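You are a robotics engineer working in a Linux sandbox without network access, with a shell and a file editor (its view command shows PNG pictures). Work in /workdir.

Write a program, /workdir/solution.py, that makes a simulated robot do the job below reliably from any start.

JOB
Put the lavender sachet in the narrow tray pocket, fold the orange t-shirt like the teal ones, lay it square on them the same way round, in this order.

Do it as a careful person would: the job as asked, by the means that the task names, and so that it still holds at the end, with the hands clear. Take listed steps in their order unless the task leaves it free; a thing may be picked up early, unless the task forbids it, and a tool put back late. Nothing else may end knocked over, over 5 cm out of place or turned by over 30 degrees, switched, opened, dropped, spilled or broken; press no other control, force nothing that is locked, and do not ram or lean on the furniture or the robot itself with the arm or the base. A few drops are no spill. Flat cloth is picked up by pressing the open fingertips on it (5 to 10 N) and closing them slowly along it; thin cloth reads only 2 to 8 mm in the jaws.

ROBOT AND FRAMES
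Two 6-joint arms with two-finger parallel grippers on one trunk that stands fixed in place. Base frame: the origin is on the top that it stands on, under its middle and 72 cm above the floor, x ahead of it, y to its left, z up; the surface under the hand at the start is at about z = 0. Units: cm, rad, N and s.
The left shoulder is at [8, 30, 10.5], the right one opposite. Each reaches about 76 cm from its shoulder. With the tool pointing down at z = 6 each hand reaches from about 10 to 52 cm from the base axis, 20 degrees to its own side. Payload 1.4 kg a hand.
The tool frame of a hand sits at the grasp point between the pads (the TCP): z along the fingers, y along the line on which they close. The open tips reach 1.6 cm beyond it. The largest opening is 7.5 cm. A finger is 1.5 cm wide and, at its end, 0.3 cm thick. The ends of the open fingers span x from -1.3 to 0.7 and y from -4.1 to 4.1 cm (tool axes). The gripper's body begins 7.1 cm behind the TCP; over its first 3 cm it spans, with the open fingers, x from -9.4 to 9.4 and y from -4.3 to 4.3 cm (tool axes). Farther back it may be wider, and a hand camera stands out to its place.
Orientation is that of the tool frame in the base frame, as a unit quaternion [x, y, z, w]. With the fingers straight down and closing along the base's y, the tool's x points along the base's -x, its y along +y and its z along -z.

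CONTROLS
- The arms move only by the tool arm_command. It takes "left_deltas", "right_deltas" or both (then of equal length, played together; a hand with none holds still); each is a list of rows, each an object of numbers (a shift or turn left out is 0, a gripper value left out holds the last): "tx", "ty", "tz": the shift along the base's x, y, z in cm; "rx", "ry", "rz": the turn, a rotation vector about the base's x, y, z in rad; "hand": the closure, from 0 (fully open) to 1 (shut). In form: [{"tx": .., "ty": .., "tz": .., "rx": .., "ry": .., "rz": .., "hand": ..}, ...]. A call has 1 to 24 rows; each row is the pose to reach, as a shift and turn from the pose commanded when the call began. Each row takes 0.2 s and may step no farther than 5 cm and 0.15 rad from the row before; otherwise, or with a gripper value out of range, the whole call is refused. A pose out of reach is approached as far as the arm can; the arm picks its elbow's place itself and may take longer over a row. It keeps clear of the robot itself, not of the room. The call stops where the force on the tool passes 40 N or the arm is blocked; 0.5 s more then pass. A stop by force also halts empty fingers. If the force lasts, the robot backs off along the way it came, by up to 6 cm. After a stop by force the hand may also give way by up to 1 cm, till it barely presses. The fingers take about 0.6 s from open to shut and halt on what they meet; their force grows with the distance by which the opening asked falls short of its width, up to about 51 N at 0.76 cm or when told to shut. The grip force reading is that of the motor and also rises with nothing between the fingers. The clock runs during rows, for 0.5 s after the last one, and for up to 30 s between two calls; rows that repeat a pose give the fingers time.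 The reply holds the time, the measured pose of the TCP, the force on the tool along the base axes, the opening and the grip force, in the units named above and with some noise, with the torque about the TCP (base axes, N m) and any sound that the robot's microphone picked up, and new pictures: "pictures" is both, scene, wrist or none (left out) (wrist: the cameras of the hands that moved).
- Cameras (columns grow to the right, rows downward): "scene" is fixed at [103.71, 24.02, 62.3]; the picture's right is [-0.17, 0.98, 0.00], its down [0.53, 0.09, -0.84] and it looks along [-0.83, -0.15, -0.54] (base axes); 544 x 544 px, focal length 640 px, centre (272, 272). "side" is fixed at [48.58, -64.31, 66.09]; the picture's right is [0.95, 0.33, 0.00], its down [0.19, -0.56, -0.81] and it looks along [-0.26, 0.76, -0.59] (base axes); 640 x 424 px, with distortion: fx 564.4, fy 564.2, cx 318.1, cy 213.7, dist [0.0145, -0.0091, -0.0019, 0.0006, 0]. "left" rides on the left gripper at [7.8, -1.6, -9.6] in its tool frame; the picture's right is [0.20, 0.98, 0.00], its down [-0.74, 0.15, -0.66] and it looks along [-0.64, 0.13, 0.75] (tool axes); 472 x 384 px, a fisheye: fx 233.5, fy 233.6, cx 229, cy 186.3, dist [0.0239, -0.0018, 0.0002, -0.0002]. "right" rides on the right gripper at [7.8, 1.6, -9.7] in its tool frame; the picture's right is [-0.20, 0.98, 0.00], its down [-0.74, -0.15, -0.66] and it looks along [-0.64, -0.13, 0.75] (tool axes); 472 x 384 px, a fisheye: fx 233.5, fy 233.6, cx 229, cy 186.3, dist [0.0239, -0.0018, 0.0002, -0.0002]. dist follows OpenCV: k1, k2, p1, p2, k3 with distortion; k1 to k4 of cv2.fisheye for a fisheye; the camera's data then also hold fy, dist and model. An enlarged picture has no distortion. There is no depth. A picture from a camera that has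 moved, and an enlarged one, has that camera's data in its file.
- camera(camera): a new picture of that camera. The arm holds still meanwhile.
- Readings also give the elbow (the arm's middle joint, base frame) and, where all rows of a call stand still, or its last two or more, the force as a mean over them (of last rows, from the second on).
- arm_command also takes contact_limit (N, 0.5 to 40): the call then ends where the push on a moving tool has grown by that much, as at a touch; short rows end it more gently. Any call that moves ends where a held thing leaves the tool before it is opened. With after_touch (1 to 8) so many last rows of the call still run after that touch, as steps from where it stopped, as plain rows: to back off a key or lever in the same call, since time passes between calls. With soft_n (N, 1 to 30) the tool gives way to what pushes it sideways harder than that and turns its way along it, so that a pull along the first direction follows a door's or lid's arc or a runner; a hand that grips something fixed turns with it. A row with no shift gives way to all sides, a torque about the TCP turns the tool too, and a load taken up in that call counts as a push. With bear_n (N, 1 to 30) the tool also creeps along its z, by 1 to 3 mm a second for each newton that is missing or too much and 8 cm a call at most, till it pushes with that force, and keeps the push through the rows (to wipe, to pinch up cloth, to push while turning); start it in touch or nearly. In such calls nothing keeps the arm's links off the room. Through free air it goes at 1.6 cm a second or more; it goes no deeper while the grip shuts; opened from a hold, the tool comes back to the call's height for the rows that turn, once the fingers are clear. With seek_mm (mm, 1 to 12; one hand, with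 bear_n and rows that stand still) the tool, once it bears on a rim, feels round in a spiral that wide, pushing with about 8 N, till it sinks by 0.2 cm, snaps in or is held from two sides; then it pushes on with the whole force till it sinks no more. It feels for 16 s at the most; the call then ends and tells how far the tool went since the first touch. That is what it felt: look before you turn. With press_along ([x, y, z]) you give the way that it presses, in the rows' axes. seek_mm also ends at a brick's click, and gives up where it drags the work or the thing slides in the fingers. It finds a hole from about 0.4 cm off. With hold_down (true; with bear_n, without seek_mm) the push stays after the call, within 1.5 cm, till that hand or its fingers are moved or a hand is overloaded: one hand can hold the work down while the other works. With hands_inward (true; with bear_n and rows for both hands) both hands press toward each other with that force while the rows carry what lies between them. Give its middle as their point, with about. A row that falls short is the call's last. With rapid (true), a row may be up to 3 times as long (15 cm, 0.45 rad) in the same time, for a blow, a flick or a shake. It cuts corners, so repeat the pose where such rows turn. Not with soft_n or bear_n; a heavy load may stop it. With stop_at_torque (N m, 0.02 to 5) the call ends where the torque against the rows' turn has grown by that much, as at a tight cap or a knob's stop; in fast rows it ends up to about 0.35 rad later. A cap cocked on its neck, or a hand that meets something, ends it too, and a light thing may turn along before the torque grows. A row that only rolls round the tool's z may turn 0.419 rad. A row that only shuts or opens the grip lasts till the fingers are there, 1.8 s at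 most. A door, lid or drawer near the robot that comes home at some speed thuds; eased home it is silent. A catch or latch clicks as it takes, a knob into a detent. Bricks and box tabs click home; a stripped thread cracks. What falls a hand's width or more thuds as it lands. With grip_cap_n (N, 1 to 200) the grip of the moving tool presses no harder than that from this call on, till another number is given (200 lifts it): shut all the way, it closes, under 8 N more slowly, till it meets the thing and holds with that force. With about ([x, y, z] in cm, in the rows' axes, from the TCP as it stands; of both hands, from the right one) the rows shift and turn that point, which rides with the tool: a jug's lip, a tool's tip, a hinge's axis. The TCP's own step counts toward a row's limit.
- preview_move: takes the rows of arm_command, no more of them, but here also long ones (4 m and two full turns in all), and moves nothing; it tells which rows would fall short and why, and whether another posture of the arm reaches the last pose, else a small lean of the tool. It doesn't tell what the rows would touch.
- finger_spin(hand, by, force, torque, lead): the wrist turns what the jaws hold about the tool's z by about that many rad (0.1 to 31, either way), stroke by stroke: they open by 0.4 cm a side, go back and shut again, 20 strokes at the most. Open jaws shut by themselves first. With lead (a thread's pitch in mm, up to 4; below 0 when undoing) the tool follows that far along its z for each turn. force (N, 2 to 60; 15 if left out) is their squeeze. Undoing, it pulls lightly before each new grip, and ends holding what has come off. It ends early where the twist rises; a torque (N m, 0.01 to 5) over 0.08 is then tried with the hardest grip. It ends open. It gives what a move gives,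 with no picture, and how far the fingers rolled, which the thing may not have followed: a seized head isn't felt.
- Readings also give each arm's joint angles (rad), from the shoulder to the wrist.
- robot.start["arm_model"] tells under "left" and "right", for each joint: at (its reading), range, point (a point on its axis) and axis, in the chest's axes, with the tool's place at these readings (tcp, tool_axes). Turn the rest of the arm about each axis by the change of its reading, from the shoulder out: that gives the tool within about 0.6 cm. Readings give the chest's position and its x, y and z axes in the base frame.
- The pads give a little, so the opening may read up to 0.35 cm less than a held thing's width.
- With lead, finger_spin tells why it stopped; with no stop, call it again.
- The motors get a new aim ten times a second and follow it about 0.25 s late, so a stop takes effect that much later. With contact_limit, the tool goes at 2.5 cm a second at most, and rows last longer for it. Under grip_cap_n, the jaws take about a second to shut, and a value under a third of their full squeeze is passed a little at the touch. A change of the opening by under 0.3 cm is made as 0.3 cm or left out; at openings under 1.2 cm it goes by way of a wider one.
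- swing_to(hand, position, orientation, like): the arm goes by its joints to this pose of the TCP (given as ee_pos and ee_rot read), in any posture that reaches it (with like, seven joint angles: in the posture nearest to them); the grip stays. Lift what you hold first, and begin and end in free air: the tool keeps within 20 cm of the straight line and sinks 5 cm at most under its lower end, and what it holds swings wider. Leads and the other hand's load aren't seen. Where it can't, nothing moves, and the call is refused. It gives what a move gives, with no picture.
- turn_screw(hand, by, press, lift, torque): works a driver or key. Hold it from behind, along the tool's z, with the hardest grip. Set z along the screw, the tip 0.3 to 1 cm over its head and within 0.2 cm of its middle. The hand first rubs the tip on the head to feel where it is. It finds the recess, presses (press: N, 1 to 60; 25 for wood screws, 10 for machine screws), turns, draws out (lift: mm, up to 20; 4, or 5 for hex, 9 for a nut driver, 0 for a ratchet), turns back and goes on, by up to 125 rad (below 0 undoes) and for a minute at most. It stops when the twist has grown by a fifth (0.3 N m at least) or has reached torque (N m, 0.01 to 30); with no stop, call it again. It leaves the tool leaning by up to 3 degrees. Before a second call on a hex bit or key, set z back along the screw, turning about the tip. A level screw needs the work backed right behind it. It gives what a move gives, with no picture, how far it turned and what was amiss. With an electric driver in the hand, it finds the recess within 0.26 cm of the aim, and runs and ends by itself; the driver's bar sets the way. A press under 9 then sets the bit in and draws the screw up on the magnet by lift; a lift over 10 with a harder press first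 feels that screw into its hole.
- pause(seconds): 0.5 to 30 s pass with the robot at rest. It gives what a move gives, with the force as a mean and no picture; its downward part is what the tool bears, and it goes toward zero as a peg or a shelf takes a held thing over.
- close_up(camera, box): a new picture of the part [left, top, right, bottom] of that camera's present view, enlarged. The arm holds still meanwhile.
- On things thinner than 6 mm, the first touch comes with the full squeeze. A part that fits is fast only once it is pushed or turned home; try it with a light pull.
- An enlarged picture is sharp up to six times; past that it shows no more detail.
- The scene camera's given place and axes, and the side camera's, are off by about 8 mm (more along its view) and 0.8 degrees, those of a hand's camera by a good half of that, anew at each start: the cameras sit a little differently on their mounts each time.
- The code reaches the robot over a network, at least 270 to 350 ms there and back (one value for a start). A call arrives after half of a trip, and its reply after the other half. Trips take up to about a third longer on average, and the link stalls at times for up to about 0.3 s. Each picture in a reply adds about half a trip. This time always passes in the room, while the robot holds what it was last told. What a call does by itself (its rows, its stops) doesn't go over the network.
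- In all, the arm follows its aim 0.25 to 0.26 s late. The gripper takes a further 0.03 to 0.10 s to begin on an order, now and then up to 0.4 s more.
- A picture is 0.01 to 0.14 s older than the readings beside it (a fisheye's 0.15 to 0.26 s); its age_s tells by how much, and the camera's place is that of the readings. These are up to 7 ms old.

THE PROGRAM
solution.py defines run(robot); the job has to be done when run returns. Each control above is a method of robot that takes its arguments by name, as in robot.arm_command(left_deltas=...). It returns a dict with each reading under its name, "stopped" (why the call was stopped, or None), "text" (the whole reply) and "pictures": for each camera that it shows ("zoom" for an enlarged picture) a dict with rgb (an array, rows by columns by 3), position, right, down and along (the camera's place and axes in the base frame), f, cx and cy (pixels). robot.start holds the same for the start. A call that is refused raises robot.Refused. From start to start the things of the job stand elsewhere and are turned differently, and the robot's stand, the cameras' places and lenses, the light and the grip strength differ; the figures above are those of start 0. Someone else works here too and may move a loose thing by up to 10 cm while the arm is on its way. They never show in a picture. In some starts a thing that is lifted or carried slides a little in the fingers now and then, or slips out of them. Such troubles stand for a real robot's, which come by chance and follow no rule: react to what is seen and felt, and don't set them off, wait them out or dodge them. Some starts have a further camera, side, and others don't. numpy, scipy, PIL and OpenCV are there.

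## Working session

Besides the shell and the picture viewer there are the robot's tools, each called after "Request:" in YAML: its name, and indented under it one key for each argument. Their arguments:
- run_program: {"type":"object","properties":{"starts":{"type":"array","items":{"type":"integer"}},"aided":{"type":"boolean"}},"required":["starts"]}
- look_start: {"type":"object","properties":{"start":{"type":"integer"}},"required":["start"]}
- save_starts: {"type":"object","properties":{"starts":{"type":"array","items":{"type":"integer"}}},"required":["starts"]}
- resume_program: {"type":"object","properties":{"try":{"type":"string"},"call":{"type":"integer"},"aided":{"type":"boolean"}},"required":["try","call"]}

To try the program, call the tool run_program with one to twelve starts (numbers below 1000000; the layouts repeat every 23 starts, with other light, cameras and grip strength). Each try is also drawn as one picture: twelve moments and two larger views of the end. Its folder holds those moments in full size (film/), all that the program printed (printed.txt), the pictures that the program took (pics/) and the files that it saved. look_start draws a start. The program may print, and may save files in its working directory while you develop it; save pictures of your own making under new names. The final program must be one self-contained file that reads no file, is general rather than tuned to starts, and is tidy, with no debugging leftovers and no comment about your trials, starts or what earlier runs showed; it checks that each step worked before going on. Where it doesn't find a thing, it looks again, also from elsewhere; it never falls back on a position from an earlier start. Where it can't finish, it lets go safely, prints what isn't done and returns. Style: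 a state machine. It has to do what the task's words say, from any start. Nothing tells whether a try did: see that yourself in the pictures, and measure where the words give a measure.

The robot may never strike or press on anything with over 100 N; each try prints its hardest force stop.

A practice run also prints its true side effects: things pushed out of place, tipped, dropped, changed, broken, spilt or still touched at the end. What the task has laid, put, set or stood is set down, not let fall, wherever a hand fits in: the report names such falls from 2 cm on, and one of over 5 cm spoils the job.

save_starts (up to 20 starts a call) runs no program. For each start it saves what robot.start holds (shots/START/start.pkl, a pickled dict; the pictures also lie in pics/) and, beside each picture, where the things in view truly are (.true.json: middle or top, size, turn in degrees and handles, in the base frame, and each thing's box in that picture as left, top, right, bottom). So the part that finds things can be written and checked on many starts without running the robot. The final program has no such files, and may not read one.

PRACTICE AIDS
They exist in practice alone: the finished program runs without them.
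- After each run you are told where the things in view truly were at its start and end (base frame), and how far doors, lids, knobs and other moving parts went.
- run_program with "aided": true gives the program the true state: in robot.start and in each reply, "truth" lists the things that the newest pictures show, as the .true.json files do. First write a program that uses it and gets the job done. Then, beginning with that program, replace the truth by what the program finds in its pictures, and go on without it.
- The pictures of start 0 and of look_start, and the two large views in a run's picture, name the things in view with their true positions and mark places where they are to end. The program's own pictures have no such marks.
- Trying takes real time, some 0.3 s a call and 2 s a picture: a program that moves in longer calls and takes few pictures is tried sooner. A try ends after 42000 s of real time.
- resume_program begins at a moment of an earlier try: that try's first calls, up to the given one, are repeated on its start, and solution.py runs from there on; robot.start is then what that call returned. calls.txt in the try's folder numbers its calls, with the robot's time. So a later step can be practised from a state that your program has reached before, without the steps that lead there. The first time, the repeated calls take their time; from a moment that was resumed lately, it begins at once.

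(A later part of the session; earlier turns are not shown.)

```bash
cd /workdir && cat src/a_kin.py src/b_arms.py
```

```text
"""Puts the sachet in the tray's pocket, then spreads, folds and stacks the t-shirt.

Lengths are in cm, angles in rad, and the position of a hand is that of its fingertips.
"""
import math
from collections import Counter, namedtuple

import cv2
import numpy as np
from scipy import ndimage
from scipy.spatial.transform import Rotation


class Trouble(Exception):
    """A step did not go as planned."""


class Slipped(Trouble):
    """What a hand held has left its fingers."""


class Interrupted(Trouble):
    """The controller ended a move early, with nothing in the way."""


# ---------------------------------------------------------------- geometry

HANDS = ('left', 'right')
SIDE = {'left': 1.0, 'right': -1.0}
OTHER = {'left': 'right', 'right': 'left'}
DOWN = np.diag([-1.0, 1.0, -1.0])
UP = np.array([0.0, 0.0, 1.0])


def wrap(a):
    return (a + math.pi) % (2 * math.pi) - math.pi


def norm(v):
    return np.linalg.norm(v, axis=-1)


def unit(v):
    return np.asarray(v, float) / (norm(v) + 1e-9)


def angle(v):
    return math.atan2(v[1], v[0])


def heading(a):
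    return np.array([math.cos(a), math.sin(a)])


def left_of(v):
    return np.array([-v[1], v[0]])


def at(xy, z):
    return np.array([xy[0], xy[1], z], float)


def turn(vector):
    return Rotation.from_rotvec(vector).as_matrix()


def turn_between(start, end):
    return Rotation.from_matrix(end @ start.T).as_rotvec()


def lean(R, toward, by):
    """R with the fingers swung toward a level direction."""
    return turn([by * toward[1], -by * toward[0], 0.0]) @ R


def tool(yaw):
    """Fingers straight down, the camera looking along `yaw` and the jaws closing across it."""
    return turn([0, 0, yaw]) @ DOWN


class Frame:
    """Level axes: s runs along `along`, t to its left."""

    def __init__(self, origin, along):
        self.origin, self.along = np.asarray(origin, float), unit(along)
        self.across = left_of(self.along)

    def point(self, s, t=0.0):
        return self.origin + s * self.along + t * self.across

    def s(self, xy):
        return (xy - self.origin) @ self.along

    def t(self, xy):
        return (xy - self.origin) @ self.across

    def covers(self, xy, size, margin=0.0):
        return (abs(self.s(xy)) < size[0] / 2 + margin) & (abs(self.t(xy)) < size[1] / 2 + margin)


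# ---------------------------------------------------------------- reach and clearance

BASE = {'left': np.array([6.0, 30.0]), 'right': np.array([6.0, -30.0])}
UPPER, FORE, BEND, WRIST, TOOL_Z, TOOL_X, TIP = 26.4, 25.22, 0.2402, 7.4, 18.23, 4.41, 1.6
Q_LOW = np.array([-2.4, -1.45, 0.3, -1.49, -1.45, -2.0])
Q_HIGH = np.array([2.4, 2.0, 2.8, 1.49, 1.45, 2.0])

# Spheres that cover the left arm: link, place in the link's axes, radius. The last two are its camera.
SPHERES = np.array([
    (0, 0, 0, -8.5, 4.6), (0, 2.5, 0, 0.6, 4.7), (0, 7.9, 0, -4.1, 1.9),
    (1, 0, 0, 3.1, 5.1), (1, 0.6, 0, 8.7, 3.7), (1, 0, 0, 15, 3.6), (1, 0, 0, 20, 3.4), (1, 0, 0, 26.4, 4.3),
    (2, -4, 0, 5, 3.3), (2, -3, 0, 10, 3.3), (2, -2, 0, 15, 2.8), (2, -1, 0, 20, 2.6),
    (2, 0, 3, 25.2, 3), (2, 0, -3, 25.2, 3),
    (3, -4, 0, 2.5, 2.8), (3, -4.7, 0, 7.4, 2.8), (3, -8.5, 0, 7.6, 3), (4, 0, 0, 0.5, 3), (4, 0, 0, 4.2, 2.8),
    (5, 0, 2.6, -1.4, 0.7), (5, 0, -2.6, -1.4, 0.7), (5, -2.4, 3, -4.6, 1.4), (5, -2.4, -3, -4.6, 1.4),
    (5, -7.6, 2.9, -9.8, 2.1), (5, -7.6, -2.9, -9.8, 2.1), (5, -1.2, 3.3, -9.4, 2), (5, -1.2, -3.3, -9.4, 2),
    (5, 3.7, -1.1, -14.3, 1.3), (5, 7.7, -1.7, -12, 1.8)])
LINK, RADIUS = SPHERES[:, 0].astype(int), SPHERES[:, 4]
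WHOLE_ARM, SHOULDER, GRIPPER, GRIPPER_BODY = slice(None), slice(0, 6), slice(-10, None), slice(-6, None)


def small_turns():
    """Rotations of growing size, finely spaced at first."""
    fine, coarse = (np.mgrid[-n:n + 1, -n:n + 1, -n:n + 1].reshape(3, -1).T * step for n, step in ((7, 0.035), (14, 0.11)))
    vectors = np.vstack([fine, coarse[norm(coarse) > 0.25]])
    return turn(vectors[np.argsort(norm(vectors), kind='stable')[:12000]])


NUDGES = small_turns()


def azimuth(hand, p):
    return angle(np.asarray(p[:2]) - BASE[hand])


def droop(hand, p):
    """How far an arm that reaches to p bends down under its weight, which its readings don't show."""
    return 3.3e-4 * norm(p[:2] - BASE[hand]) ** 2


def off_base(hand, p):
    """The position nearest p that is far enough from the arm's base, and from the trunk, for a hand at that height."""
    for centre, least in ((BASE[hand], min(10.5 + 0.35 * p[2], 14.0)), (np.zeros(2), 11.0)):
        p = at(centre + unit(p[:2] - centre) * max(norm(p[:2] - centre), least), p[2])
    return p


def clear_of_base(y, by):
    """The least x at which a place at this y lies that far from the right arm's base."""
    return BASE['right'][0] + math.sqrt(max(by ** 2 - (y - BASE['right'][1]) ** 2, 0))


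def farthest_x(hand, y, z):
    """How far ahead a hand gets at this y and z."""
    radius = 2.0 + math.sqrt(74.0 ** 2 - (z - 10.5) ** 2)
    return BASE[hand][0] + math.sqrt(radius ** 2 - (y - BASE[hand][1]) ** 2)


def joints(hand, p, R):
    """Joint angles for fingertip poses of any leading shape; zero where the wrist is over the base."""
    wrist = p - TOOL_Z * R[..., 2] - TOOL_X * R[..., 0]
    offset, z = wrist[..., :2] - BASE[hand], R[..., 2]
    yaw, radius = np.arctan2(offset[..., 1], offset[..., 0]), norm(offset)
    c, s = np.cos(yaw), np.sin(yaw)
    side = np.arcsin(np.clip(c * z[..., 1] - s * z[..., 0], -1, 1))
    pitch = (np.arctan2(c * z[..., 0] + s * z[..., 1], z[..., 2]) + 1) % (2 * math.pi) - 1
    r, h = radius - WRIST * np.sin(pitch) - 2.0, wrist[..., 2] - WRIST * np.cos(pitch) - 10.5
    elbow = np.arccos(np.clip((r * r + h * h - UPPER ** 2 - FORE ** 2) / (2 * UPPER * FORE), -1, 1))
    shoulder = np.arctan2(r, h) - np.arctan2(FORE * np.sin(elbow), UPPER + FORE * np.cos(elbow))
    unrolled = np.stack([np.cos(pitch) * c, np.cos(pitch) * s, -np.sin(pitch)], -1)
    roll = np.arctan2(-(unrolled * R[..., 1]).sum(-1), (unrolled * R[..., 0]).sum(-1))
    return np.stack([yaw, shoulder, elbow, pitch - shoulder - elbow - BEND, side, roll], -1) * (radius > 3.0)[..., None]


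def spheres(hand, p, R):
    """Centres of the spheres that cover an arm."""
    q = joints(hand, p, R)
    c, s, o = np.cos(q[..., 0]), np.sin(q[..., 0]), np.zeros_like(q[..., 0])
    out, left, up = np.stack([c, s, o], -1), np.stack([-s, c, o], -1), np.stack([o, o, o + 1], -1)

    def pitched(a):
        cos, sin = np.cos(a)[..., None], np.sin(a)[..., None]
        return np.stack([cos * out - sin * up, left, sin * out + cos * up], -1)

    axes = [pitched(a) for a in (o, q[..., 1], q[..., 1:3].sum(-1), q[..., 1:4].sum(-1) + BEND)]
    axes += [np.stack([axes[3][..., 0], np.cross(R[..., 2], axes[3][..., 0]), R[..., 2]], -1), R + 0 * axes[0]]
    origins = [at(BASE[hand], 10.5) + 0 * out]
    for step in (2 * out, UPPER * axes[1][..., 2], FORE * axes[2][..., 2], WRIST * axes[3][..., 2]):
        origins.append(origins[-1] + step)
    origins.append(p + 0 * out)
    local = SPHERES[:, 1:4].copy()
    local[-2:, 1] *= SIDE[hand]
    return np.stack(origins, -2)[..., LINK, :] + (np.stack(axes, -3)[..., LINK, :, :] @ local[..., None])[..., 0]


def gap(a, b, part_a=WHOLE_ARM, part_b=WHOLE_ARM):
    """Least distance between two sets of spheres."""
    a, b = a[..., part_a, :], b[..., part_b, :]
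    squared = (a * a).sum(-1)[..., :, None] + (b * b).sum(-1)[..., None, :] - 2 * a @ np.swapaxes(b, -1, -2)
    return (np.sqrt(np.maximum(squared, 0)) - RADIUS[part_a, None] - RADIUS[part_b]).min((-1, -2))


def attitudes(inward, tilt=0.0, dip=0.0, loose=False, turned=(-1, 1), firm=1.0):
    """Orientations that close about along `inward`, each with a cost.

    The hand leans across its jaws by about `tilt`, and along them by `dip`, which lowers the outer finger; if `loose`, by about that.
    `turned` lists the sides (+1: left of `inward`) to which its camera may look.
    """
    swerves = [0, -0.12, 0.12, -0.25, 0.25, -0.45, 0.45, -0.7, 0.7, -1.0, 1.0]
    dips = dip + np.arange(-1.0, 0.7, 0.2) if loose else [dip]
    swerve, side, t, d = (v.ravel() for v in np.meshgrid(swerves, turned, np.arange(-0.8, 0.81, 0.1), dips))
    yaw = angle(inward) + swerve + side * math.pi / 2
    R = Rotation.from_euler('ZXY', np.c_[yaw, -side * d, -t]).as_matrix() @ DOWN
    cost = firm * abs(swerve) + 0.8 * abs(t - tilt) + 1.5 * np.maximum(-t, 0) * (not loose) + 1.5 * abs(d - dip)
    return R, cost


class Space:
    """Tells which hand poses are within reach and clear of the robot, the table, what stands on it and a wall beside it."""

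    def __init__(self):
        self.blocks, self.wall = [], np.inf

    def height(self, xy):
        z = np.zeros(xy.shape[:-1])
        for frame, size in self.blocks:
            z = np.maximum(z, size[2] * frame.covers(xy, size, 1.5))
        return z

    def allows(self, hand, p, R, margin=0.0, other=None):
        q = joints(hand, p, R)
        ok = ((q > Q_LOW + margin) & (q < Q_HIGH - margin)).all(-1)
        if ok.any():
            c = spheres(hand, np.broadcast_to(p, R.shape[:-1])[ok], R[ok])
            body, pole = c[:, GRIPPER_BODY], np.where(c[..., 2] - RADIUS < 10, 6.0, 3.5)
            clear = gap(c, c, GRIPPER, SHOULDER) > 1.3 + 15 * margin
            clear &= ((norm(c[..., :2]) - RADIUS > pole) & (c[..., 1] + RADIUS < self.wall)).all(-1)
            clear &= (body[..., 2] - RADIUS[GRIPPER_BODY] > self.height(body[..., :2]) + 0.3).all(-1)
            if other is not None:
                clear &= gap(c, other[ok] if other.ndim == 3 else other) > 1.2 + 15 * margin
            ok[ok] = clear
        return ok

    def fit(self, hand, p, R, margin=0.0, other=None):
        """An allowed orientation near R: leant outward if that helps, else turned any way."""
        leant = turn(np.arange(0, 2.2, 0.025)[:, None] * at(-left_of(heading(azimuth(hand, p))), 0)) @ R
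        q = joints(hand, p, leant)
        R = leant[((q > Q_LOW + margin) & (q < Q_HIGH - margin))[:, 1:4].all(-1).argmax()]
        for nudges in np.split(NUDGES, [1, 100, 500, 1500, 3500, 7000]):
            ok = self.allows(hand, p, nudges @ R, margin, other)
            if ok.any():
                return nudges[ok.argmax()] @ R
        raise Trouble(f'the {hand} hand cannot reach {np.round(p, 1)}')

    def choose(self, wishes, other=None):
        """The cheapest orientations that suit one or both hands. wishes: hand -> (positions, orientations, costs)."""
        options = {}
        for hand, (positions, R, cost) in wishes.items():
            cost = cost + 0.05 * abs(joints(hand, positions[0], R)[:, 5])
            for p in positions:
                ok = self.allows(hand, p, R, 0.03, other)
                R, cost = R[ok], cost[ok]
                if not len(R):
                    raise Trouble(f'the {hand} hand cannot work at {np.round(p, 1)}')
            order = np.argsort(cost)
            order = np.r_[order[:50], order[50::1 + len(order) // 60]]
            options[hand] = R[order], cost[order], spheres(hand, positions[0], R[order])
        if len(options) == 1:
            return {hand: R[0] for hand, (R, _, _) in options.items()}
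        (R_left, cost_left, left), (R_right, cost_right, right) = options['left'], options['right']
        room = gap(left[:, None], right[None])
        total = np.where(room > 1.8, cost_left[:, None] + cost_right + 0.15 * np.maximum(3.5 - room, 0), np.inf)
        i, j = np.unravel_index(total.argmin(), total.shape)
        if np.isinf(total[i, j]):
            raise Trouble("the hands are in each other's way")
        return {'left': R_left[i], 'right': R_right[j]}


# ---------------------------------------------------------------- motion

# One hand's goal in a step: what is None stays as it is, and the step takes at least `rows` rows.
To = namedtuple('To', 'p R jaws rows', defaults=(None, None, None, 1))
WIDE_OPEN, STRIDE, MOST_ROWS = 7.5, 4.7, 24


class Arms:
    """Moves the fingertips along straight lines, turning the hands where they must to stay clear."""

    def __init__(self, robot):
        self.robot, self.reading, self.space = robot, dict(robot.start, pictures=dict(robot.start['pictures'])), Space()
        self.aim = {hand: self.pose(hand) for hand in HANDS}
        self.jaws = {hand: self.width(hand) for hand in HANDS}

    def pose(self, hand):
        R = Rotation.from_quat(self.reading[hand + '_ee_rot']).as_matrix()
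        return np.array(self.reading[hand + '_ee_pos'], float) + TIP * R[:, 2], R

    def width(self, hand):
        return self.reading[hand + '_grip_width']

    def choose(self, wishes):
        resting = [spheres(hand, *self.aim[hand]) for hand in HANDS if hand not in wishes]
        return self.space.choose(wishes, *resting)

    def move(self, *steps, stride=STRIDE, look=False, **options):
        """Plays steps, each a dict of hand -> To; with `look`, the hands come to rest and take pictures."""
        rows = self.plan(steps, stride)
        if look:
            rows = {hand: poses + poses[-1:] * 2 for hand, poses in rows.items()}
        done, count = 0, max(map(len, rows.values()))
        while done < count:
            part = {hand: poses[done:done + MOST_ROWS] for hand, poses in rows.items()}
            try:
                self.send(part, options | ({'pictures': 'wrist'} if look and done + MOST_ROWS >= count else {}))
                done += MOST_ROWS
            except Interrupted:
                distances = sum(norm(np.array([row[0] for row in poses]) - self.aim[hand][0]) for hand, poses in part.items())
                done += max(distances.argmin(), 1)

    def plan(self, steps, stride=STRIDE):
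        hands = [hand for hand in HANDS if any(hand in step for step in steps)]
        rows = {hand: [(*self.aim[hand], self.jaws[hand])] for hand in hands}
        for step in steps:
            start = {hand: To(*rows[hand][-1]) for hand in hands}
            goal = {hand: To(*(a if b is None else b for a, b in zip(start[hand], step.get(hand, To())))) for hand in hands}
            ends = {hand: (np.array([goal[hand].p], float), np.array([goal[hand].R])) for hand in hands}
            self.make_feasible(ends, 0.02)
            shift = {hand: ends[hand][0][0] - start[hand].p for hand in hands}
            spin = {hand: turn_between(start[hand].R, ends[hand][1][0]) for hand in hands}
            n = math.ceil(max(max(goal[hand].rows, norm(shift[hand]) / stride, norm(spin[hand]) / 0.14) for hand in hands))
            f = np.arange(1, n + 1)[:, None] / n
            line = {hand: (start[hand].p + f * shift[hand], turn(f * spin[hand]) @ start[hand].R) for hand in hands}
            self.make_feasible(line, 0.0)
            for hand in hands:
                rows[hand] += zip(*line[hand], start[hand].jaws + f[:, 0] * (goal[hand].jaws - start[hand].jaws))
        return self.subdivided(rows)

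    def make_feasible(self, poses, margin):
        """Turns the hands in rows of poses as far as needed; the arm that reaches less far gives way."""
        order = sorted(poses, key=lambda hand: -norm(poses[hand][0][-1, :2] - BASE[hand]))
        second = OTHER[order[0]]
        other = spheres(second, *poses.get(second, self.aim[second]))
        if second in poses:
            other[:, SHOULDER.stop - 1:, 2] = 1000.0
        for hand in order:
            ps, Rs = poses[hand]
            for i in np.nonzero(~self.space.allows(hand, ps, Rs, margin, other))[0]:
                Rs[i] = self.space.fit(hand, ps[i], Rs[i], margin, other[i] if other.ndim == 3 else other)
            other = spheres(hand, ps, Rs)

    @staticmethod
    def subdivided(rows):
        """Splits rows that turn farther than the robot accepts."""
        out = {hand: [] for hand in rows}
        for i in range(1, max(map(len, rows.values()))):
            spin = {hand: turn_between(poses[i - 1][1], poses[i][1]) for hand, poses in rows.items()}
            n = max(1, *(math.ceil(norm(v) / 0.148) for v in spin.values()))
            for hand, poses in rows.items():
                (p0, R0, jaws0), (p1, _, jaws1) = poses[i - 1:i + 1]
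                for f in np.arange(1, n + 1) / n:
                    out[hand].append((p0 + f * (p1 - p0), turn(f * spin[hand]) @ R0, jaws0 + f * (jaws1 - jaws0)))
        return out

    def send(self, rows, options):
        deltas = {}
        for hand, poses in rows.items():
            p0, R0 = self.aim[hand]
            values = [(*(p - p0 - TIP * (R - R0)[:, 2]), *turn_between(R0, R), np.clip(1 - jaws / WIDE_OPEN, 0, 1))
                      for p, R, jaws in poses]
            deltas[hand + '_deltas'] = [dict(zip(('tx', 'ty', 'tz', 'rx', 'ry', 'rz', 'hand'), map(float, v))) for v in values]
        try:
            reply = self.robot.arm_command(**deltas, **options)
            fault = reply['stopped'] or ('a hand fell short' if 'out of reach' in reply['text'] else None)
        except self.robot.Refused as refusal:
            reply, fault = self.robot.pause(seconds=0.5), str(refusal)
        self.reading.update(reply, pictures=dict(reply.get('pictures') or {}))
        for hand, poses in rows.items():
            if fault:
                gripping = self.jaws[hand] == poses[-1][2] == 0 or self.width(hand) < 1.2
                self.aim[hand], self.jaws[hand] = self.pose(hand), 0.0 if gripping else self.width(hand)
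            else:
                self.aim[hand], self.jaws[hand] = poses[-1][:2], poses[-1][2]
        if fault:
            raise (Slipped if 'left the tool' in fault else Interrupted if 'broke the call off' in fault else Trouble)(fault)
```

```bash
cd /workdir && cat src/c_see.py | sed -n 1,320p
```

```text
# ---------------------------------------------------------------- vision

SCALE = 5
CORNER = np.array([0.0, -60.0])
GRID = CORNER + np.moveaxis(np.mgrid[:76 * SCALE, :124 * SCALE], 0, -1) / SCALE


def project(picture, points):
    """Pixels of base-frame points."""
    d = (points - picture['position']).astype(np.float32)
    x, y, z = (d @ np.float32(picture[axis]) for axis in ('right', 'down', 'along'))
    if picture.get('model') == 'fisheye':
        r, k = np.hypot(x, y), picture['dist']
        t = np.arctan2(r, z)
        scale = t * (1 + k[0] * t ** 2 + k[1] * t ** 4) / np.maximum(r, 1e-6)
    else:
        scale = 1 / np.maximum(z, 1e-3)
    return np.stack([picture['cx'] + picture['f'] * scale * x, picture['cy'] + picture['f'] * scale * y], -1).astype(np.float32)


def disc(radius):
    return cv2.getStructuringElement(cv2.MORPH_ELLIPSE, (2 * radius + 1,) * 2)


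def opened(mask, radius):
    return cv2.morphologyEx(mask.astype(np.uint8), cv2.MORPH_OPEN, disc(radius)) > 0


def closed(mask, radius):
    return cv2.morphologyEx(mask.astype(np.uint8), cv2.MORPH_CLOSE, disc(radius)) > 0


def grown(mask, radius):
    return cv2.dilate(mask.astype(np.uint8), disc(radius)) > 0


def largest(mask):
    count, labels, sizes, _ = cv2.connectedComponentsWithStats(mask.astype(np.uint8))
    return labels == 1 + sizes[1:, cv2.CC_STAT_AREA].argmax() if count > 1 else np.zeros(mask.shape, bool)


def area(mask):
    return mask.sum() / SCALE ** 2


def cells(mask, z):
    """The base-frame points of a mask's cells at height z; None for no mask."""
    return None if mask is None else np.insert(GRID[mask], 2, z, 1)


def sample(values, frame, s, t):
    """Values of the grid at places in a frame."""
    indices = (frame.point(s[..., None], t[..., None]) - CORNER) * SCALE
    return cv2.remap(np.float32(values), np.float32(indices[..., ::-1]), None, cv2.INTER_LINEAR)


def mount_error(picture, p, R, opening):
    """How far a hand's camera sits from its reading, in tool axes, judged by the fingertips. None if they don't show."""
    depth, across = np.mgrid[-30:31, -20:21] * 0.05
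    width, weight = 0.14 + 0.27 * np.maximum(depth, 0), 1 / (0.6 + abs(depth))
    finger = weight * ((depth > 0) & (abs(across) < width - 0.05))
    around = weight * ((depth > -0.45) & (abs(across) < width + 0.4) & ((depth < -0.05) | (abs(across) > width + 0.05)))
    wedge = np.float32(around / around.sum() - finger / finger.sum())
    brightness = np.log(np.float32(picture['rgb'][..., 0]) + 25)
    camera = R.T @ (picture['position'] - p)
    z, y = np.mgrid[3.6:-4:-0.05, -3:3:0.05]
    normal, offset, inner = 0.02 * np.eye(3), np.zeros(3), np.s_[:-35, 22:-22]
    for side in (-1, 1):
        tip = np.array([0.3, side * (opening / 2 + 0.2), 0.0])
        plane = tip + np.stack([0 * z, y, z], -1)
        patch = cv2.remap(brightness, project(picture, p + plane @ R.T), None, cv2.INTER_LINEAR)
        score = cv2.filter2D(patch, -1, wedge)[inner]
        best = np.unravel_index(score.argmax(), score.shape)
        if score[best] < 0.25:
            return None
        ray = unit(plane[inner][best] - camera)
        across_ray = np.eye(3) - np.outer(ray, ray)
        normal, offset = normal + across_ray, offset + across_ray @ (tip - camera)
    error = np.linalg.solve(normal, offset)
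    return error if norm(error) < 2.5 else None


class View:
    """A picture redrawn from above on the level plane at height z. A hand's view is truest under its fingertips."""

    def __init__(self, picture, z, fingertips=None):
        self.camera, self.z = picture['position'], z
        pixels = project(picture, np.dstack([GRID, np.full(GRID.shape[:2], z)]))
        self.seen = ((pixels > 1) & (pixels < np.array(picture['rgb'].shape[1::-1]) - 2)).all(-1)
        self.distance = np.full(GRID.shape[:2], 15.0)
        if fingertips is not None:
            self.distance = norm(GRID - fingertips[:2])
            self.seen &= self.distance < 30
        if picture.get('model') == 'fisheye':
            self.seen &= norm(pixels - [picture['cx'], picture['cy']]) < 1.05 * picture['f']
        smooth = cv2.GaussianBlur(np.float32(picture['rgb']) / 255, (0, 0), 0.7)
        self.rgb = cv2.remap(smooth, pixels, None, cv2.INTER_LINEAR)
        self.light, self.red, self.yellow = np.moveaxis(cv2.cvtColor(self.rgb, cv2.COLOR_RGB2Lab), -1, 0)
        self.warm = self.seen & (self.yellow > 6) & (self.light > 20) & (self.red > -10)

    def glare(self, where):
        """The share of a part of the view that is too bright for the camera."""
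        part = self.warm & where
        return np.mean(self.rgb[part, 0] > 0.99) if part.any() else 0.0

    def patch(self, colour, least_area):
        """The largest patch in which `colour` is positive, or None."""
        mask = largest(closed(opened(self.seen & (colour > 0), 1), 5))
        return ndimage.binary_fill_holes(mask) if area(mask) > least_area else None

    def sachet(self):
        """Frame along the lavender sachet, or None."""
        wood = np.median(self.yellow[self.warm]) if self.warm.any() else 20.0
        purple = np.minimum(self.red - 5, 0.5 * self.red - self.yellow - 12)
        core = self.patch(purple, 5)
        if core is None:
            return None
        cool = np.minimum(0.3 * (wood - 20), 3) + 0.3 * self.red - self.yellow
        lit = grown(core, 12) & (self.light > 0.5 * np.median(self.light[core]))
        mask = self.patch(np.where(lit, np.minimum(cool, self.red - 2), -1), 12)
        if mask is None or area(mask) > 60:
            return None
        centre, (a, b), degrees = cv2.minAreaRect(np.float32(GRID[opened(mask, 2)]))
        return Frame(centre, heading(math.radians(degrees + 90 * (a < b))))

    def pile(self):
        """Frame at the middle of the teal pile's far edge, pointing away from the robot, or None."""
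        mask = self.patch(-self.red - 0.2 * self.yellow - 7, 80)
        if mask is None:
            return None
        points = GRID[mask]
        cut = grown(~self.seen, 2)[mask]
        frame = Frame(points.mean(0), [1, 0])
        for _ in range(3):
            s, t = frame.s(points), frame.t(points)
            far = np.median([s[abs(t - lane) < 0.3].max(initial=-99) for lane in np.arange(-4, 4.1, 0.5)])
            rows = [(row - far, abs(s - row) < 0.25) for row in far - np.arange(3.5, 20.0, 0.5)]
            middles = [(row, (t[on].max() + t[on].min()) / 2) for row, on in rows
                       if on.any() and not cut[on].any() and np.ptp(t[on]) > 14]
            if len(middles) < 8:
                return None
            slope, offset = np.polyfit(*np.transpose(middles), 1)
            frame = Frame(frame.point(far, offset), frame.along + slope * frame.across)
        return frame

    def pocket(self, guess):
        """Frame across the tray's pocket, fitted to its two long walls, or None. Their tops are lighter than their insides."""
        s, t = np.mgrid[-6:6.01:0.1, -9:9.01:0.4]
        light = np.where(self.seen, np.log(self.light + 8), np.nan)
        width, best, found = 58, 0.1, None
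        shifts = s[width // 2 + 2:-width // 2 - 2, 0]
        for swerve in np.arange(-0.15, 0.151, 0.01):
            frame = Frame(guess.origin, guess.along + swerve * guess.across)
            patch = sample(light, frame, s, t)
            rise = np.nan_to_num(np.clip(patch[4:] - patch[:-4], -0.15, 0.15)).mean(1)
            near, far = -rise[:-width], rise[width:]
            score = np.minimum(near + far, 3 * np.minimum(near, far) + 0.05) * (abs(shifts) < 2.2)
            if score.max() > best:
                best, found = score.max(), Frame(frame.point(shifts[score.argmax()]), frame.along)
        return found

    def table_edge(self, y):
        """The x at which the table top ends around this y, or else the farthest x in sight."""
        strip = abs(GRID[0, :, 1] - y) < 14
        light, seen = np.log(self.light[:, strip] + 5), self.seen[:, strip]
        for row in range(47 * SCALE, len(GRID) - SCALE):
            columns = seen[row + SCALE]
            if columns.sum() < 3 * SCALE:
                break
            before, after = np.median(light[row - 6:row, columns], 0), light[row + 1:row + SCALE, columns].max(0)
            if np.median(before - after) > 0.1:
                break
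        return GRID[row, 0, 0]

    def shirt(self, table):
        """Mask of the orange shirt, or None if it can't be told from the wood. `table` masks the open table."""
        if area(self.warm & table) < 60:
            return None
        bright = np.percentile(self.light[self.warm & table], 70)
        clipped = np.clip(2 * self.glare(table) - 0.7, 0, 1)
        tone = cv2.GaussianBlur((1 - 0.8 * clipped) * self.red + (0.15 + 0.65 * clipped) * self.yellow, (0, 0), 0.8)
        values = tone[self.warm & table & (self.light > 0.65 * bright)]
        wood, orange = np.percentile(values, [8, 98])
        for _ in range(6):
            limit = wood + max(0.42 * (orange - wood), 5.5)
            if area(values > limit) < 8:
                return None
            wood, orange = np.median(values[values <= limit]), np.median(values[values > limit])
        limit += 0.22 * clipped * (orange - wood)
        sure = opened(self.warm & (self.light > np.where(table, 0.25, 0.72) * bright) & (tone > limit), 1)
        sure &= largest(grown(sure & table, 6)) | ~table
        # Glare gives cloth and wood the same colour; there the cloth's shadow line decides.
        glare = self.rgb[..., 0] > 0.955 * np.percentile(self.rgb[..., 0][self.warm], 99.8)
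        doubtful = grown(sure, 2) | (self.warm & grown(glare, 2) & grown(sure, 18))
        markers = np.where(sure, 2, np.where(doubtful, 0, 1)).astype(np.int32)
        cv2.watershed((self.rgb * 255).astype(np.uint8), markers)
        return ndimage.binary_fill_holes(largest(opened(closed(markers == 2, 2), 2)))


class Outline:
    """The shirt's outline, pieced together from the views taken since it was last touched."""

    def __init__(self):
        self.cloth, self.seen = np.zeros((2, *GRID.shape[:2]), bool)
        self.distance = np.full(GRID.shape[:2], np.inf)

    def add(self, view, table):
        cloth = view.shirt(table)
        if cloth is None:
            return
        known = cloth | (view.seen & ~grown(table & opened(~view.warm, 2), 2))
        self.seen |= view.seen
        better = known & (view.distance <= self.distance)
        self.cloth[better], self.distance[better] = cloth[better], view.distance[better]

    def rim(self, wanted):
        """The best seen of the outline's points for which `wanted` holds."""
        bare = ~self.cloth & np.isfinite(self.distance)
        rim = largest(opened(self.cloth, 2)) & grown(opened(bare, 2), 2)
        points, distance = GRID[rim], self.distance[rim]
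        keep = wanted(points)
        return points[keep & (distance < distance[keep].min() + 9)] if keep.any() else points[keep]

    def corner(self, outward, near, radius):
        """The point within `radius` of `near` that lies farthest outward, or None."""
        points = self.rim(lambda p: norm(p - near) < radius)
        if len(points) < 10:
            return None
        reach = points @ outward
        return points[reach > reach.max() - 0.25].mean(0)

    def edge(self, near, outward, reach=5.0, half=1.5):
        """Where the line through `near` leaves the cloth in the direction `outward`, or None."""
        frame = Frame(near, outward)
        points = self.rim(lambda p: frame.covers(p, (2 * reach, 2 * half)))
        lane = np.floor(frame.t(points) * 2.5)
        outermost = [frame.s(points[lane == i]).max() for i in np.unique(lane)]
        return frame.point(np.median(outermost)) if len(outermost) >= 2.5 * half else None

    def middle(self, near=None, radius=4.0):
        """The middle of the cloth, or of its part around `near`."""
        points = GRID[largest(self.cloth)]
        if near is not None:
            points = points[norm(points - near) < radius]
        return points.mean(0) if len(points) else None


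class Eyes:
    """Gives views from the newest pictures, with the cameras' places corrected by what has been seen."""

    def __init__(self, arms):
        self.arms, self.mount_errors, self.sightings = arms, {hand: [] for hand in HANDS}, []
        # Seen from the side or from behind, the arms hide the work, so the other fixed camera may be the better one.
        askew = {name: abs(angle(-self.picture(name)['along'])) + handicap
                 for name, handicap in (('scene', 0.0), ('side', 0.5)) if name in arms.reading['pictures']}
        self.fixed = min(askew, key=askew.get)
        self.fixed_position, self.correction = self.picture(self.fixed)['position'], np.eye(3)
        for hand in HANDS:
            self.note_mount(hand)

    def picture(self, camera, points=None):
        """A camera's picture since the last move; with points, an enlarged one of them, exposed for that part alone."""
        robot, pictures, key = self.arms.robot, self.arms.reading['pictures'], camera if points is None else (camera, 'enlarged')
        if key not in pictures and points is None:
            pictures[key] = robot.camera(camera=camera)['pictures'][camera]
        elif key not in pictures:
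            whole = self.picture(camera)
            pixels, size = project(whole, points), np.array(whole['rgb'].shape[1::-1])
            box = *np.clip(pixels.min(0), 0, size - 61), *np.clip(pixels.max(0), 60, size - 1)
            pictures[key] = robot.close_up(camera=camera, box=[int(v) for v in box])['pictures']['zoom']
        return pictures[key] | {name: np.array(pictures[key][name], float) for name in ('position', 'right', 'down', 'along')}

    def forget(self):
        self.arms.reading['pictures'] = {}

    def note_mount(self, hand):
        error = mount_error(self.picture(hand), *self.arms.pose(hand), self.arms.width(hand)) if self.arms.jaws[hand] > 2 else None
        if error is not None:
            self.mount_errors[hand].append(error)

    def hand(self, hand, z, part=None):
        """The view from a hand, or an enlarged one of the part of the table that `part` masks."""
        if part is None:
            self.note_mount(hand)
        picture, (p, R) = self.picture(hand, cells(part, z)), self.arms.pose(hand)
        picture['position'] += R @ np.median(self.mount_errors[hand] or [np.zeros(3)], 0) - droop(hand, p) * UP
        return View(picture, z, p)

    def scene_turn(self):
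        """The small turn of the fixed camera that best explains where the hands found what it showed."""
        seen, found, weights = map(np.array, zip(*self.sightings, *((axis, axis, 0.15) for axis in np.eye(3))))
        misfit = 0.0
        for _ in range(3):
            rotation = Rotation.align_vectors(found, seen, weights / (1 + (misfit / 0.03) ** 2))[0]
            misfit = norm(rotation.apply(seen) - found)
        return rotation.as_matrix()

    def scene(self, z, part=None):
        """The view from the fixed camera, or an enlarged one of the part of the table that `part` masks."""
        self.correction = self.scene_turn()
        points = None if part is None else self.fixed_position + (cells(part, z) - self.fixed_position) @ self.correction
        picture = self.picture(self.fixed, points)
        return View(picture | {axis: self.correction @ picture[axis] for axis in ('right', 'down', 'along')}, z)

    def calibrate(self, seen, found, z, weight=1.0):
        """Takes a point at height z as the fixed camera last showed it and as a hand's camera found it."""
        seen, found = (at(xy, z) - self.fixed_position for xy in (seen, found))
        if norm(seen - found) < 7.0:
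            self.sightings.append((unit(seen @ self.correction), unit(found), weight))
```

```bash
cd /workdir && cat dev/trace.py; cat hs.py; cat pk2.py; cat chk.py; cat fin.py; ls runs | tail -20
```

```text
# ================= dev trace (not part of the final program)
import json, os, time, traceback
_log = None
def log(*a):
    global _log
    if _log is None: _log = open('log.txt', 'w')
    print(*a, file=_log, flush=True)
def start_no(): return int(os.getcwd().split('start')[-1].split('_')[0])
r1 = lambda v: np.round(np.asarray(v, float), 1).tolist()
class Stop(Exception): pass
LIMIT = 260
DEV = {'truth': [], 'calls': 0}
def true(name, top=False):
    c = [t for t in DEV['truth'] if name in t['name']]
    return max(c, key=lambda t: t.get('centre', [0, 0, 0])[2]) if c else None

_send = Arms.send
def send(self, rows, options):
    t = time.time(); n = max(map(len, rows.values()))
    g = gap(*(spheres(h, *(tuple(np.array([r[k] for r in rows[h]]) for k in (0, 1)) if h in rows else self.aim[h])) for h in HANDS)).min()
    try: _send(self, rows, options)
    except Trouble as e:
        log('  FAULT', e, '|', self.reading['text'][:300].replace('\n', ' ')); raise
    finally:
        r = self.reading
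        if r.get('truth'): DEV['truth'] = r['truth']
        log(f"[{r['time_s']:.1f} real {time.time() - t:.0f}] n{n} gap{g:.1f}", *(f"{h[0]} cmd{r1(rows[h][-1][0])} at{r1(self.pose(h)[0])} Fz{r[h + '_force'][2]} w{self.width(h)}" for h in rows), '/'.join(r.get('pictures') or ()) if options.get('pictures') else '')
    if r['time_s'] > LIMIT: raise Stop
Arms.send = send

class Counted:
    def __init__(self, robot): self._r = robot; self.start = robot.start; self.Refused = robot.Refused
    def _call(self, name, k):
        DEV['calls'] += 1; r = getattr(self._r, name)(**k)
        if r.get('truth'): DEV['truth'] = r['truth']
        if r.get('pictures'):
            log('  PIC', DEV['calls'], DEV.get('tag') or DEV.get('state'), k.get('camera', '-'), *r['pictures'])
            if name == 'close_up' and k['camera'] not in HANDS and true('orange'): log('TRUTH', DEV.get('tag') or DEV.get('state'), DEV['job'].arms.reading['time_s'], DEV['calls'], json.dumps(true('orange')))
        return r
    def arm_command(self, **k): return self._call('arm_command', k)
    def close_up(self, **k): return self._call('close_up', k)
    def pause(self, **k): return self._call('pause', k)
    def camera(self, **k): return self._call('camera', k)

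def film(job, tag, points, camera='side'):
    pics = job.arms.robot.start['pictures']; camera = camera if camera in pics else 'scene'
    p = dict(pics[camera]); p['position'] = np.array(p['position']); u = project(p, np.array(points, float)); size = np.array(p['rgb'].shape[1::-1])
    DEV['tag'] = tag; job.arms.robot.close_up(camera=camera, box=[int(v) for v in (*np.clip(u.min(0), 0, size - 61), *np.clip(u.max(0), 60, size - 1))]); DEV['tag'] = None

_close = Handling.look_closely
def look_closely(self, hand, grip, z=0.2, farther=0.0):
    seen = grip.point; o = _close(self, hand, grip, z, farther); s = true('orange'); R = self.arms.aim[hand][1]; err = ''
    if grip.corner and s:
        oc = np.array(s['own_corners'])[:, :2]; i = norm(oc - grip.point).argmin(); err = f'corner{i} scene_err {r1(seen - oc[i])} wrist_err {r1(grip.point - oc[i])}'
    log('  GRIP', hand, r1(grip.point), 'moved', r1(grip.point - seen), err, 'yaw', round(math.degrees(angle(-R[:, 0]))), 'z', np.round(R[:, 2], 2).tolist()); return o
Handling.look_closely = look_closely

_pile = Job.set_pile
def set_pile(self, pile):
    _pile(self, pile); t = true('teal'); po = true('pocket')
    if t and po:
        f = Frame(t['centre'][:2], heading(math.radians(t['yaw'] - 90))); c = pile.point(-PILE[0] / 2)
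        log('  PILE err s', r1(f.s(c)), 't', r1(f.t(c)), 'yaw', r1(math.degrees(wrap(angle(pile.along) - angle(f.along)))), 'pocket', r1(f.s(self.pocket.origin) - f.s(np.array(po['top'][:2]))))
Job.set_pile = set_pile

_measure = Job.measure
def measure(self, outline):
    c = _measure(self, outline); s = true('orange')
    log('  MEASURE hem', r1(self.shirt.origin), 'dir', r1(math.degrees(angle(self.shirt.along))), 'flat', c, 'area', round(area(outline.cloth)),
        'neck s,t', s and r1([self.shirt.s(np.array(s['neck'][:2])), self.shirt.t(np.array(s['neck'][:2]))]))
    return c
Job.measure = measure

_half = Job.half_width
def half_width(self, outline, hand, stations):
    v = _half(self, outline, hand, stations); log('  half_width', hand, stations, v and r1(v)); return v
Job.half_width = half_width

_extents = Job.extents
def extents(frame, points):
    v = _extents(frame, points); log('  extents', r1(v)); return v
Job.extents = staticmethod(extents)

_collar = Job.collar_points
def collar_points(self, outline, frame):
    v = _collar(self, outline, frame); log('  collar', [r1([frame.s(p), frame.t(p)]) for p in v.values()]); return v
Job.collar_points = collar_points

_pocket = Job.find_pocket
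def find_pocket(self):
    _pocket(self); po = true('pocket')
    if po:
        f = Frame(po['top'][:2], heading(math.radians(po['yaw'] - 90))); log('  POCKET err s', r1(f.s(self.pocket.origin)), 'yaw', r1(math.degrees(wrap(angle(self.pocket.along) - angle(f.along)))))
Job.find_pocket = find_pocket

_hem = Job.hem_middle
def hem_middle(self, outline):
    p = _hem(self, outline); log('  HEM', r1([self.shirt.s(p), self.shirt.t(p)])); return p
Job.hem_middle = hem_middle

_table = Job.find_table
def find_table(self):
    _table(self); log('  EDGE', r1(self.table_edge))
Job.find_table = find_table

_sh = Job.shoulders
def shoulders(self, outline, collar):
    v = _sh(self, outline, collar); log('  SHOULDERS', [r1([self.shirt.s(p), self.shirt.t(p)]) for p in v.values()]); return v
Job.shoulders = shoulders

_cal = Eyes.calibrate
def calibrate(self, seen, found, z, weight=1.0):
    s = true('orange'); err = ''
    if s and z < 1:
        oc = np.array(s['own_corners'] + [s['neck']])[:, :2]; i = norm(oc - found).argmin(); err = f'corner{i} wrist_err {r1(found - oc[i])}'
    log('  CAL', r1(seen), 'moved', r1(found - seen), 'w', weight, err); _cal(self, seen, found, z, weight)
Eyes.calibrate = calibrate

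def att(R):
    return f"yaw{round(math.degrees(angle(-R[:, 0])))} z{np.round(R[:, 2], 2).tolist()} y{np.round(R[:, 1], 2).tolist()}"

_pinch = Handling.pinch
def pinch(self, grips, **k):
    try: return _pinch(self, grips, **k)
    finally:
        if k: log('  BLIND', *(f"{h[0]} st{r1([self.shirt.s(g.point), self.shirt.t(g.point)])} off{r1(norm(np.atleast_1d(g.offset)))} rock{g.rock:.2f} {att(self.arms.aim[h][1])}" for h, g in grips.items()))
Handling.pinch = pinch

def traced(name):
    f = getattr(Job, name)
    def g(self):
        DEV['state'] = name; log('STATE', name, 'frame', self.shirt and r1([*self.shirt.origin, math.degrees(angle(self.shirt.along))]))
        try: return f(self)
        except Trouble as e: log('TROUBLE', name, e); DEV['touched'] = True; raise
    g.__name__ = name; setattr(Job, name, g)

def verdict():
    s, t, sa, po = true('orange'), true('teal'), true('sachet'), true('pocket')
    if not (s and t): return
    f = Frame(t['centre'][:2], heading(math.radians(t['yaw'] - 90))); q = np.array(s['corners'] + s['own_corners'] + [s['neck']])
    log('END', json.dumps(DEV['truth'])); t0 = DEV['teal0']
    log('TEAL moved', r1(np.array(t['centre']) - t0['centre']), t['yaw'] - t0['yaw'])
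    log('VERDICT s', r1(f.s(q[:4, :2])), 't', r1(f.t(q[:4, :2])), 'top', s['top_z'], 'neck', r1([f.s(q[8, :2]), f.t(q[8, :2]), q[8, 2]]), 'own', [r1([f.s(p[:2]), f.t(p[:2]), p[2]]) for p in q[4:8]])

def variants(job, n): pass

def run(robot):
    DEV['truth'] = robot.start.get('truth', []); DEV['teal0'] = true('teal')
    try:
        job = DEV['job'] = Job(Counted(robot)); variants(job, start_no()); log('CAMERA', job.eyes.fixed)
        for name in ('survey', 'stow_sachet', 'check_sachet', 'take_first_sleeve', 'spread_by_sleeves', 'spread_by_hem', 'check_flat', 'sight_shirt', 'fold_sides', 'fold_in_half', 'check_fold', 'stack', 'check_stack', 'unfold'):
            if name in vars(Job) and getattr(Job, name).__qualname__.startswith('Job') or name in DEV.get('retrace', ()): traced(name)
        job.run()
    except Stop: log('STOP'); print('time limit')
    except Exception as e: log('CRASH', traceback.format_exc()); print('crash', str(e)[:80])
    verdict()
"""hs.py run: hem shift and lengths over the half fold"""
exec(open('/workdir/dev/vt2.py').read())
import pk2
for run in sys.argv[1:]:
  for d in sorted(glob.glob(f'runs/{run}_start*')):
    if not os.path.exists(d+'/log.txt'): continue
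    L=open(d+'/log.txt').read().splitlines(); st=stages(d)
    i=[k for k,l in enumerate(L) if l.startswith('STATE check_fold')]
    if not i: continue
    fr=eval(L[i[0]].split('frame')[1]); S=Frame(fr[:2],heading(math.radians(fr[2])))
    a=[x[1] for x in st if x[0]=='fold_in_half' or x[0]=='fold_sides'][-1]; b=[x[1] for x in st if x[0]=='check_fold']
    f=[x[1] for x in st if x[0]=='check_flat'][-1]
    if not b: continue
    b=b[0]; g=pk2.geo(S,b); ga=pk2.geo(S,a)
    s=lambda t,k:np.round([S.s(np.array(p[:2])) for p in t[k]],1)
    var=[l for l in L if 'VARIANT' in l][0][8:]
    land=[l for l in L if 'LAND' in l]; land=[round(float(S.s(np.array(eval(p)[:2]))),1) for p in re.findall(r'[lr] (\[.*?\])',land[0])] if land else ''
    print(f"{d[5:]:13s} flat hem{s(f,'own_corners')[:2]} neck{S.s(np.array(f['neck'][:2])):5.1f} | strip near{np.round(ga['nr'][:,0],1)} hem{s(a,'own_corners')[:2]} neck{ga['neck']:5.1f} top{a['top_z']} | land{land} hem{s(b,'own_corners')[:2]} neck{g['neck']:5.1f} far{g['far']:5.1f} n2f{g['far']-g['neck']:5.1f} top{b['top_z']} {var}")
"""pk2.py run starts: compact transfer analysis"""
exec(open('/workdir/dev/vt2.py').read())
R=lambda v:np.round(np.array(v,float),1).tolist()
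def geo(f,s):
    q=np.array(s['corners']+s['own_corners'][:2]+[s['neck']]); c=np.c_[f.s(q[:,:2]),f.t(q[:,:2]),q[:,2]]; b=c[:4]; o=np.argsort(b[:,0]); nr,fr=b[o[:2]],b[o[2:]]; nr,fr=nr[np.argsort(-nr[:,1])],fr[np.argsort(-fr[:,1])]
    return dict(far=fr[:,0].mean(),neck=c[6,0],nt=c[6,1],ft=fr[:,1].mean(),yaw=math.degrees(math.atan2(fr[1,0]-fr[0,0],fr[0,1]-fr[1,1])),ax=math.degrees(angle(fr.mean(0)-c[6])),w=fr[0,1]-fr[1,1],wn=nr[0,1]-nr[1,1],hem=c[4:6,0].mean(),top=s['top_z'],nr=nr,fr=fr)
if __name__=='__main__':
  run=sys.argv[1]
  for n in map(int,sys.argv[2:]):
    d=f'runs/{run}_start{n}'; L=open(d+'/log.txt').read().splitlines(); E=json.loads([l for l in L if l.startswith('END')][-1][4:])
    i=[k for k,l in enumerate(L) if l.startswith('STATE stack')]
    if not i: continue
    i=i[-1]; fr=eval(L[i].split('frame')[1]); S=Frame(fr[:2],heading(math.radians(fr[2])))
    t=max((t for t in E if 'teal' in t['name']),key=lambda t:t['centre'][2]); P=Frame(t['centre'][:2],heading(math.radians(t['yaw']-90)))
    st=stages(d); a=geo(S,[x for x in st if x[0]=='check_fold'][-1][1]); e=[x for x in st if x[0]=='end']
    if not e: continue
    b=geo(P,e[0][1]); ex=eval([l for l in L[i:] if 'extents' in l][0].split('extents')[1])
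    W=[l for l in L[i:] if l.startswith('[') and 'l cmd' in l and 'r cmd' in l and re.search(r'w[01]\.\d+ r',l)][:5]
    H=lambda l,f,k='at':np.array([[f.s(np.array(eval(p))[:2]),f.t(np.array(eval(p))[:2]),eval(p)[2]] for p in re.findall(k+r'(\[.*?\])',l)])
    h0,h1,c1=H(W[0],S),H(W[-1],P),H(W[-1],P,'cmd'); hy=lambda h:math.degrees(math.atan2(h[1,0]-h[0,0],h[0,1]-h[1,1]))
    F=[eval(l.split('FOLD')[1].split('expected')[0]) for l in L[i:] if 'FOLD' in l]
    pe=re.search(r's (\S+)',[l for l in L if 'PILE err' in l][-1])[1]
    print(f"{n:3d} table neck{a['neck']:5.1f} far{a['far']:5.1f} hem{a['hem']:4.1f} n2f{a['far']-a['neck']:5.1f} w{a['w']:5.1f}/{a['wn']:4.1f} top{a['top']} yaw{a['yaw']:3.0f} ax{a['ax']:3.0f} | seen{ex[0]:5.1f}{ex[1]:5.1f} pile{pe:>5} hands {h0[:,0].mean():.1f}>{h1[:,0].mean():.1f}(cmd{c1[:,0].mean():.1f}) t{h1[:,1].mean():.1f} yaw{hy(h0):.0f}>{hy(h1):.0f} FOLD{[f and round(f[1]) for f in F]} | end neck{b['neck']:5.1f} far{b['far']:5.1f} n2f{b['far']-b['neck']:5.1f} ctr{(b['far']+b['neck']-.2)/2:5.1f} t{b['nt']:5.1f}{b['ft']:5.1f} w{b['w']:5.1f}/{b['wn']:4.1f} yaw{b['yaw']:3.0f} ax{b['ax']:3.0f} top{b['top']}")
"""chk.py run starts: final extents from the wrist view"""
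exec(open('/workdir/dev/vt2.py').read())
import pk2
ims=[]
for a in sys.argv[1:]:
    run,n=a.split(':'); n=int(n)
    d=f'runs/{run}_start{n}'; L=open(d+'/log.txt').read().splitlines(); E=json.loads([l for l in L if l.startswith('END')][-1][4:]); S=shots(d)
    z=[x for x in S if x[1]=='end']
    if not z: continue
    t=max((t for t in E if 'teal' in t['name']),key=lambda t:t['centre'][2]); P=Frame(t['centre'][:2],heading(math.radians(t['yaw']-90)))
    f=[x for x in S if x[2]=='left' and not x[3]][-1][4]; v=handview(n,f,6.5)
    m=v.shirt(tablemask(n)|P.covers(GRID,(22.9,18.9),2.0)); g=pk2.geo(P,z[-1][5])
    if m is None: print(a,None); continue
    p=GRID[m]; e=(*np.percentile(P.s(p),[.5,99.5]),*np.percentile(P.t(p),[.5,99.5]))
    print(f"{a:8s} seen near{e[0]:6.1f} far{e[1]:5.1f} right{e[2]:6.1f} left{e[3]:5.1f} L{e[1]-e[0]:5.1f} W{e[3]-e[2]:5.1f} fill{area(m)/(e[1]-e[0])/(e[3]-e[2]):5.2f}| true near{g['neck']-1:6.1f} far{g['far']+.8:5.1f} right{min(g['fr'][1,1],g['nr'][1,1]):6.1f} left{max(g['fr'][0,1],g['nr'][0,1]):5.1f} glare{v.glare(P.covers(GRID,(22,18))):.2f}")
    ims.append(draw(v,P.origin,17,m,size=250,text=a,polys=[(rect(P,(22.9,18.9)),(255,255,255))]))
grid(ims,6)
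"""fin.py run starts: end zoom + top view from the left wrist"""
exec(open('/workdir/dev/vt2.py').read())
run=sys.argv[1]; ims=[]; C=int(os.environ.get('C',310))
for n in map(int,sys.argv[2:]):
    d=f'runs/{run}_start{n}'; L=open(d+'/log.txt').read().splitlines(); E=json.loads([l for l in L if l.startswith('END')][-1][4:]); S=shots(d)
    z=[x for x in S if x[1]=='end']; c=np.zeros((C,2*C,3),np.uint8)
    if z:
        im=cv2.imread(z[-1][4]); s=C/max(im.shape[:2]); im=cv2.resize(im,None,fx=s,fy=s,interpolation=cv2.INTER_AREA)[:C,:C]; c[:im.shape[0],:im.shape[1]]=im
        t=max((t for t in E if 'teal' in t['name']),key=lambda t:t['centre'][2]); P=Frame(t['centre'][:2],heading(math.radians(t['yaw']-90)))
        f=[x for x in S if x[2]=='left' and not x[3]][-1][4]
        c[:,C:]=draw(handview(n,f,6.0),P.origin,16,size=C,text=str(n),polys=[(rect(P,(22.9,18.9)),(255,255,255))])
    ims.append(c)
grid(ims,int(os.environ.get('K',3)))
029_start13
029_start18
029_start19
029_start2
029_start21
029_start5
029_start7
029_start9
030_start299
030_start300
030_start301
030_start306
030_start308
030_start312
030_start314
030_start315
030_start317
030_start318
030_start320
030_start321
```

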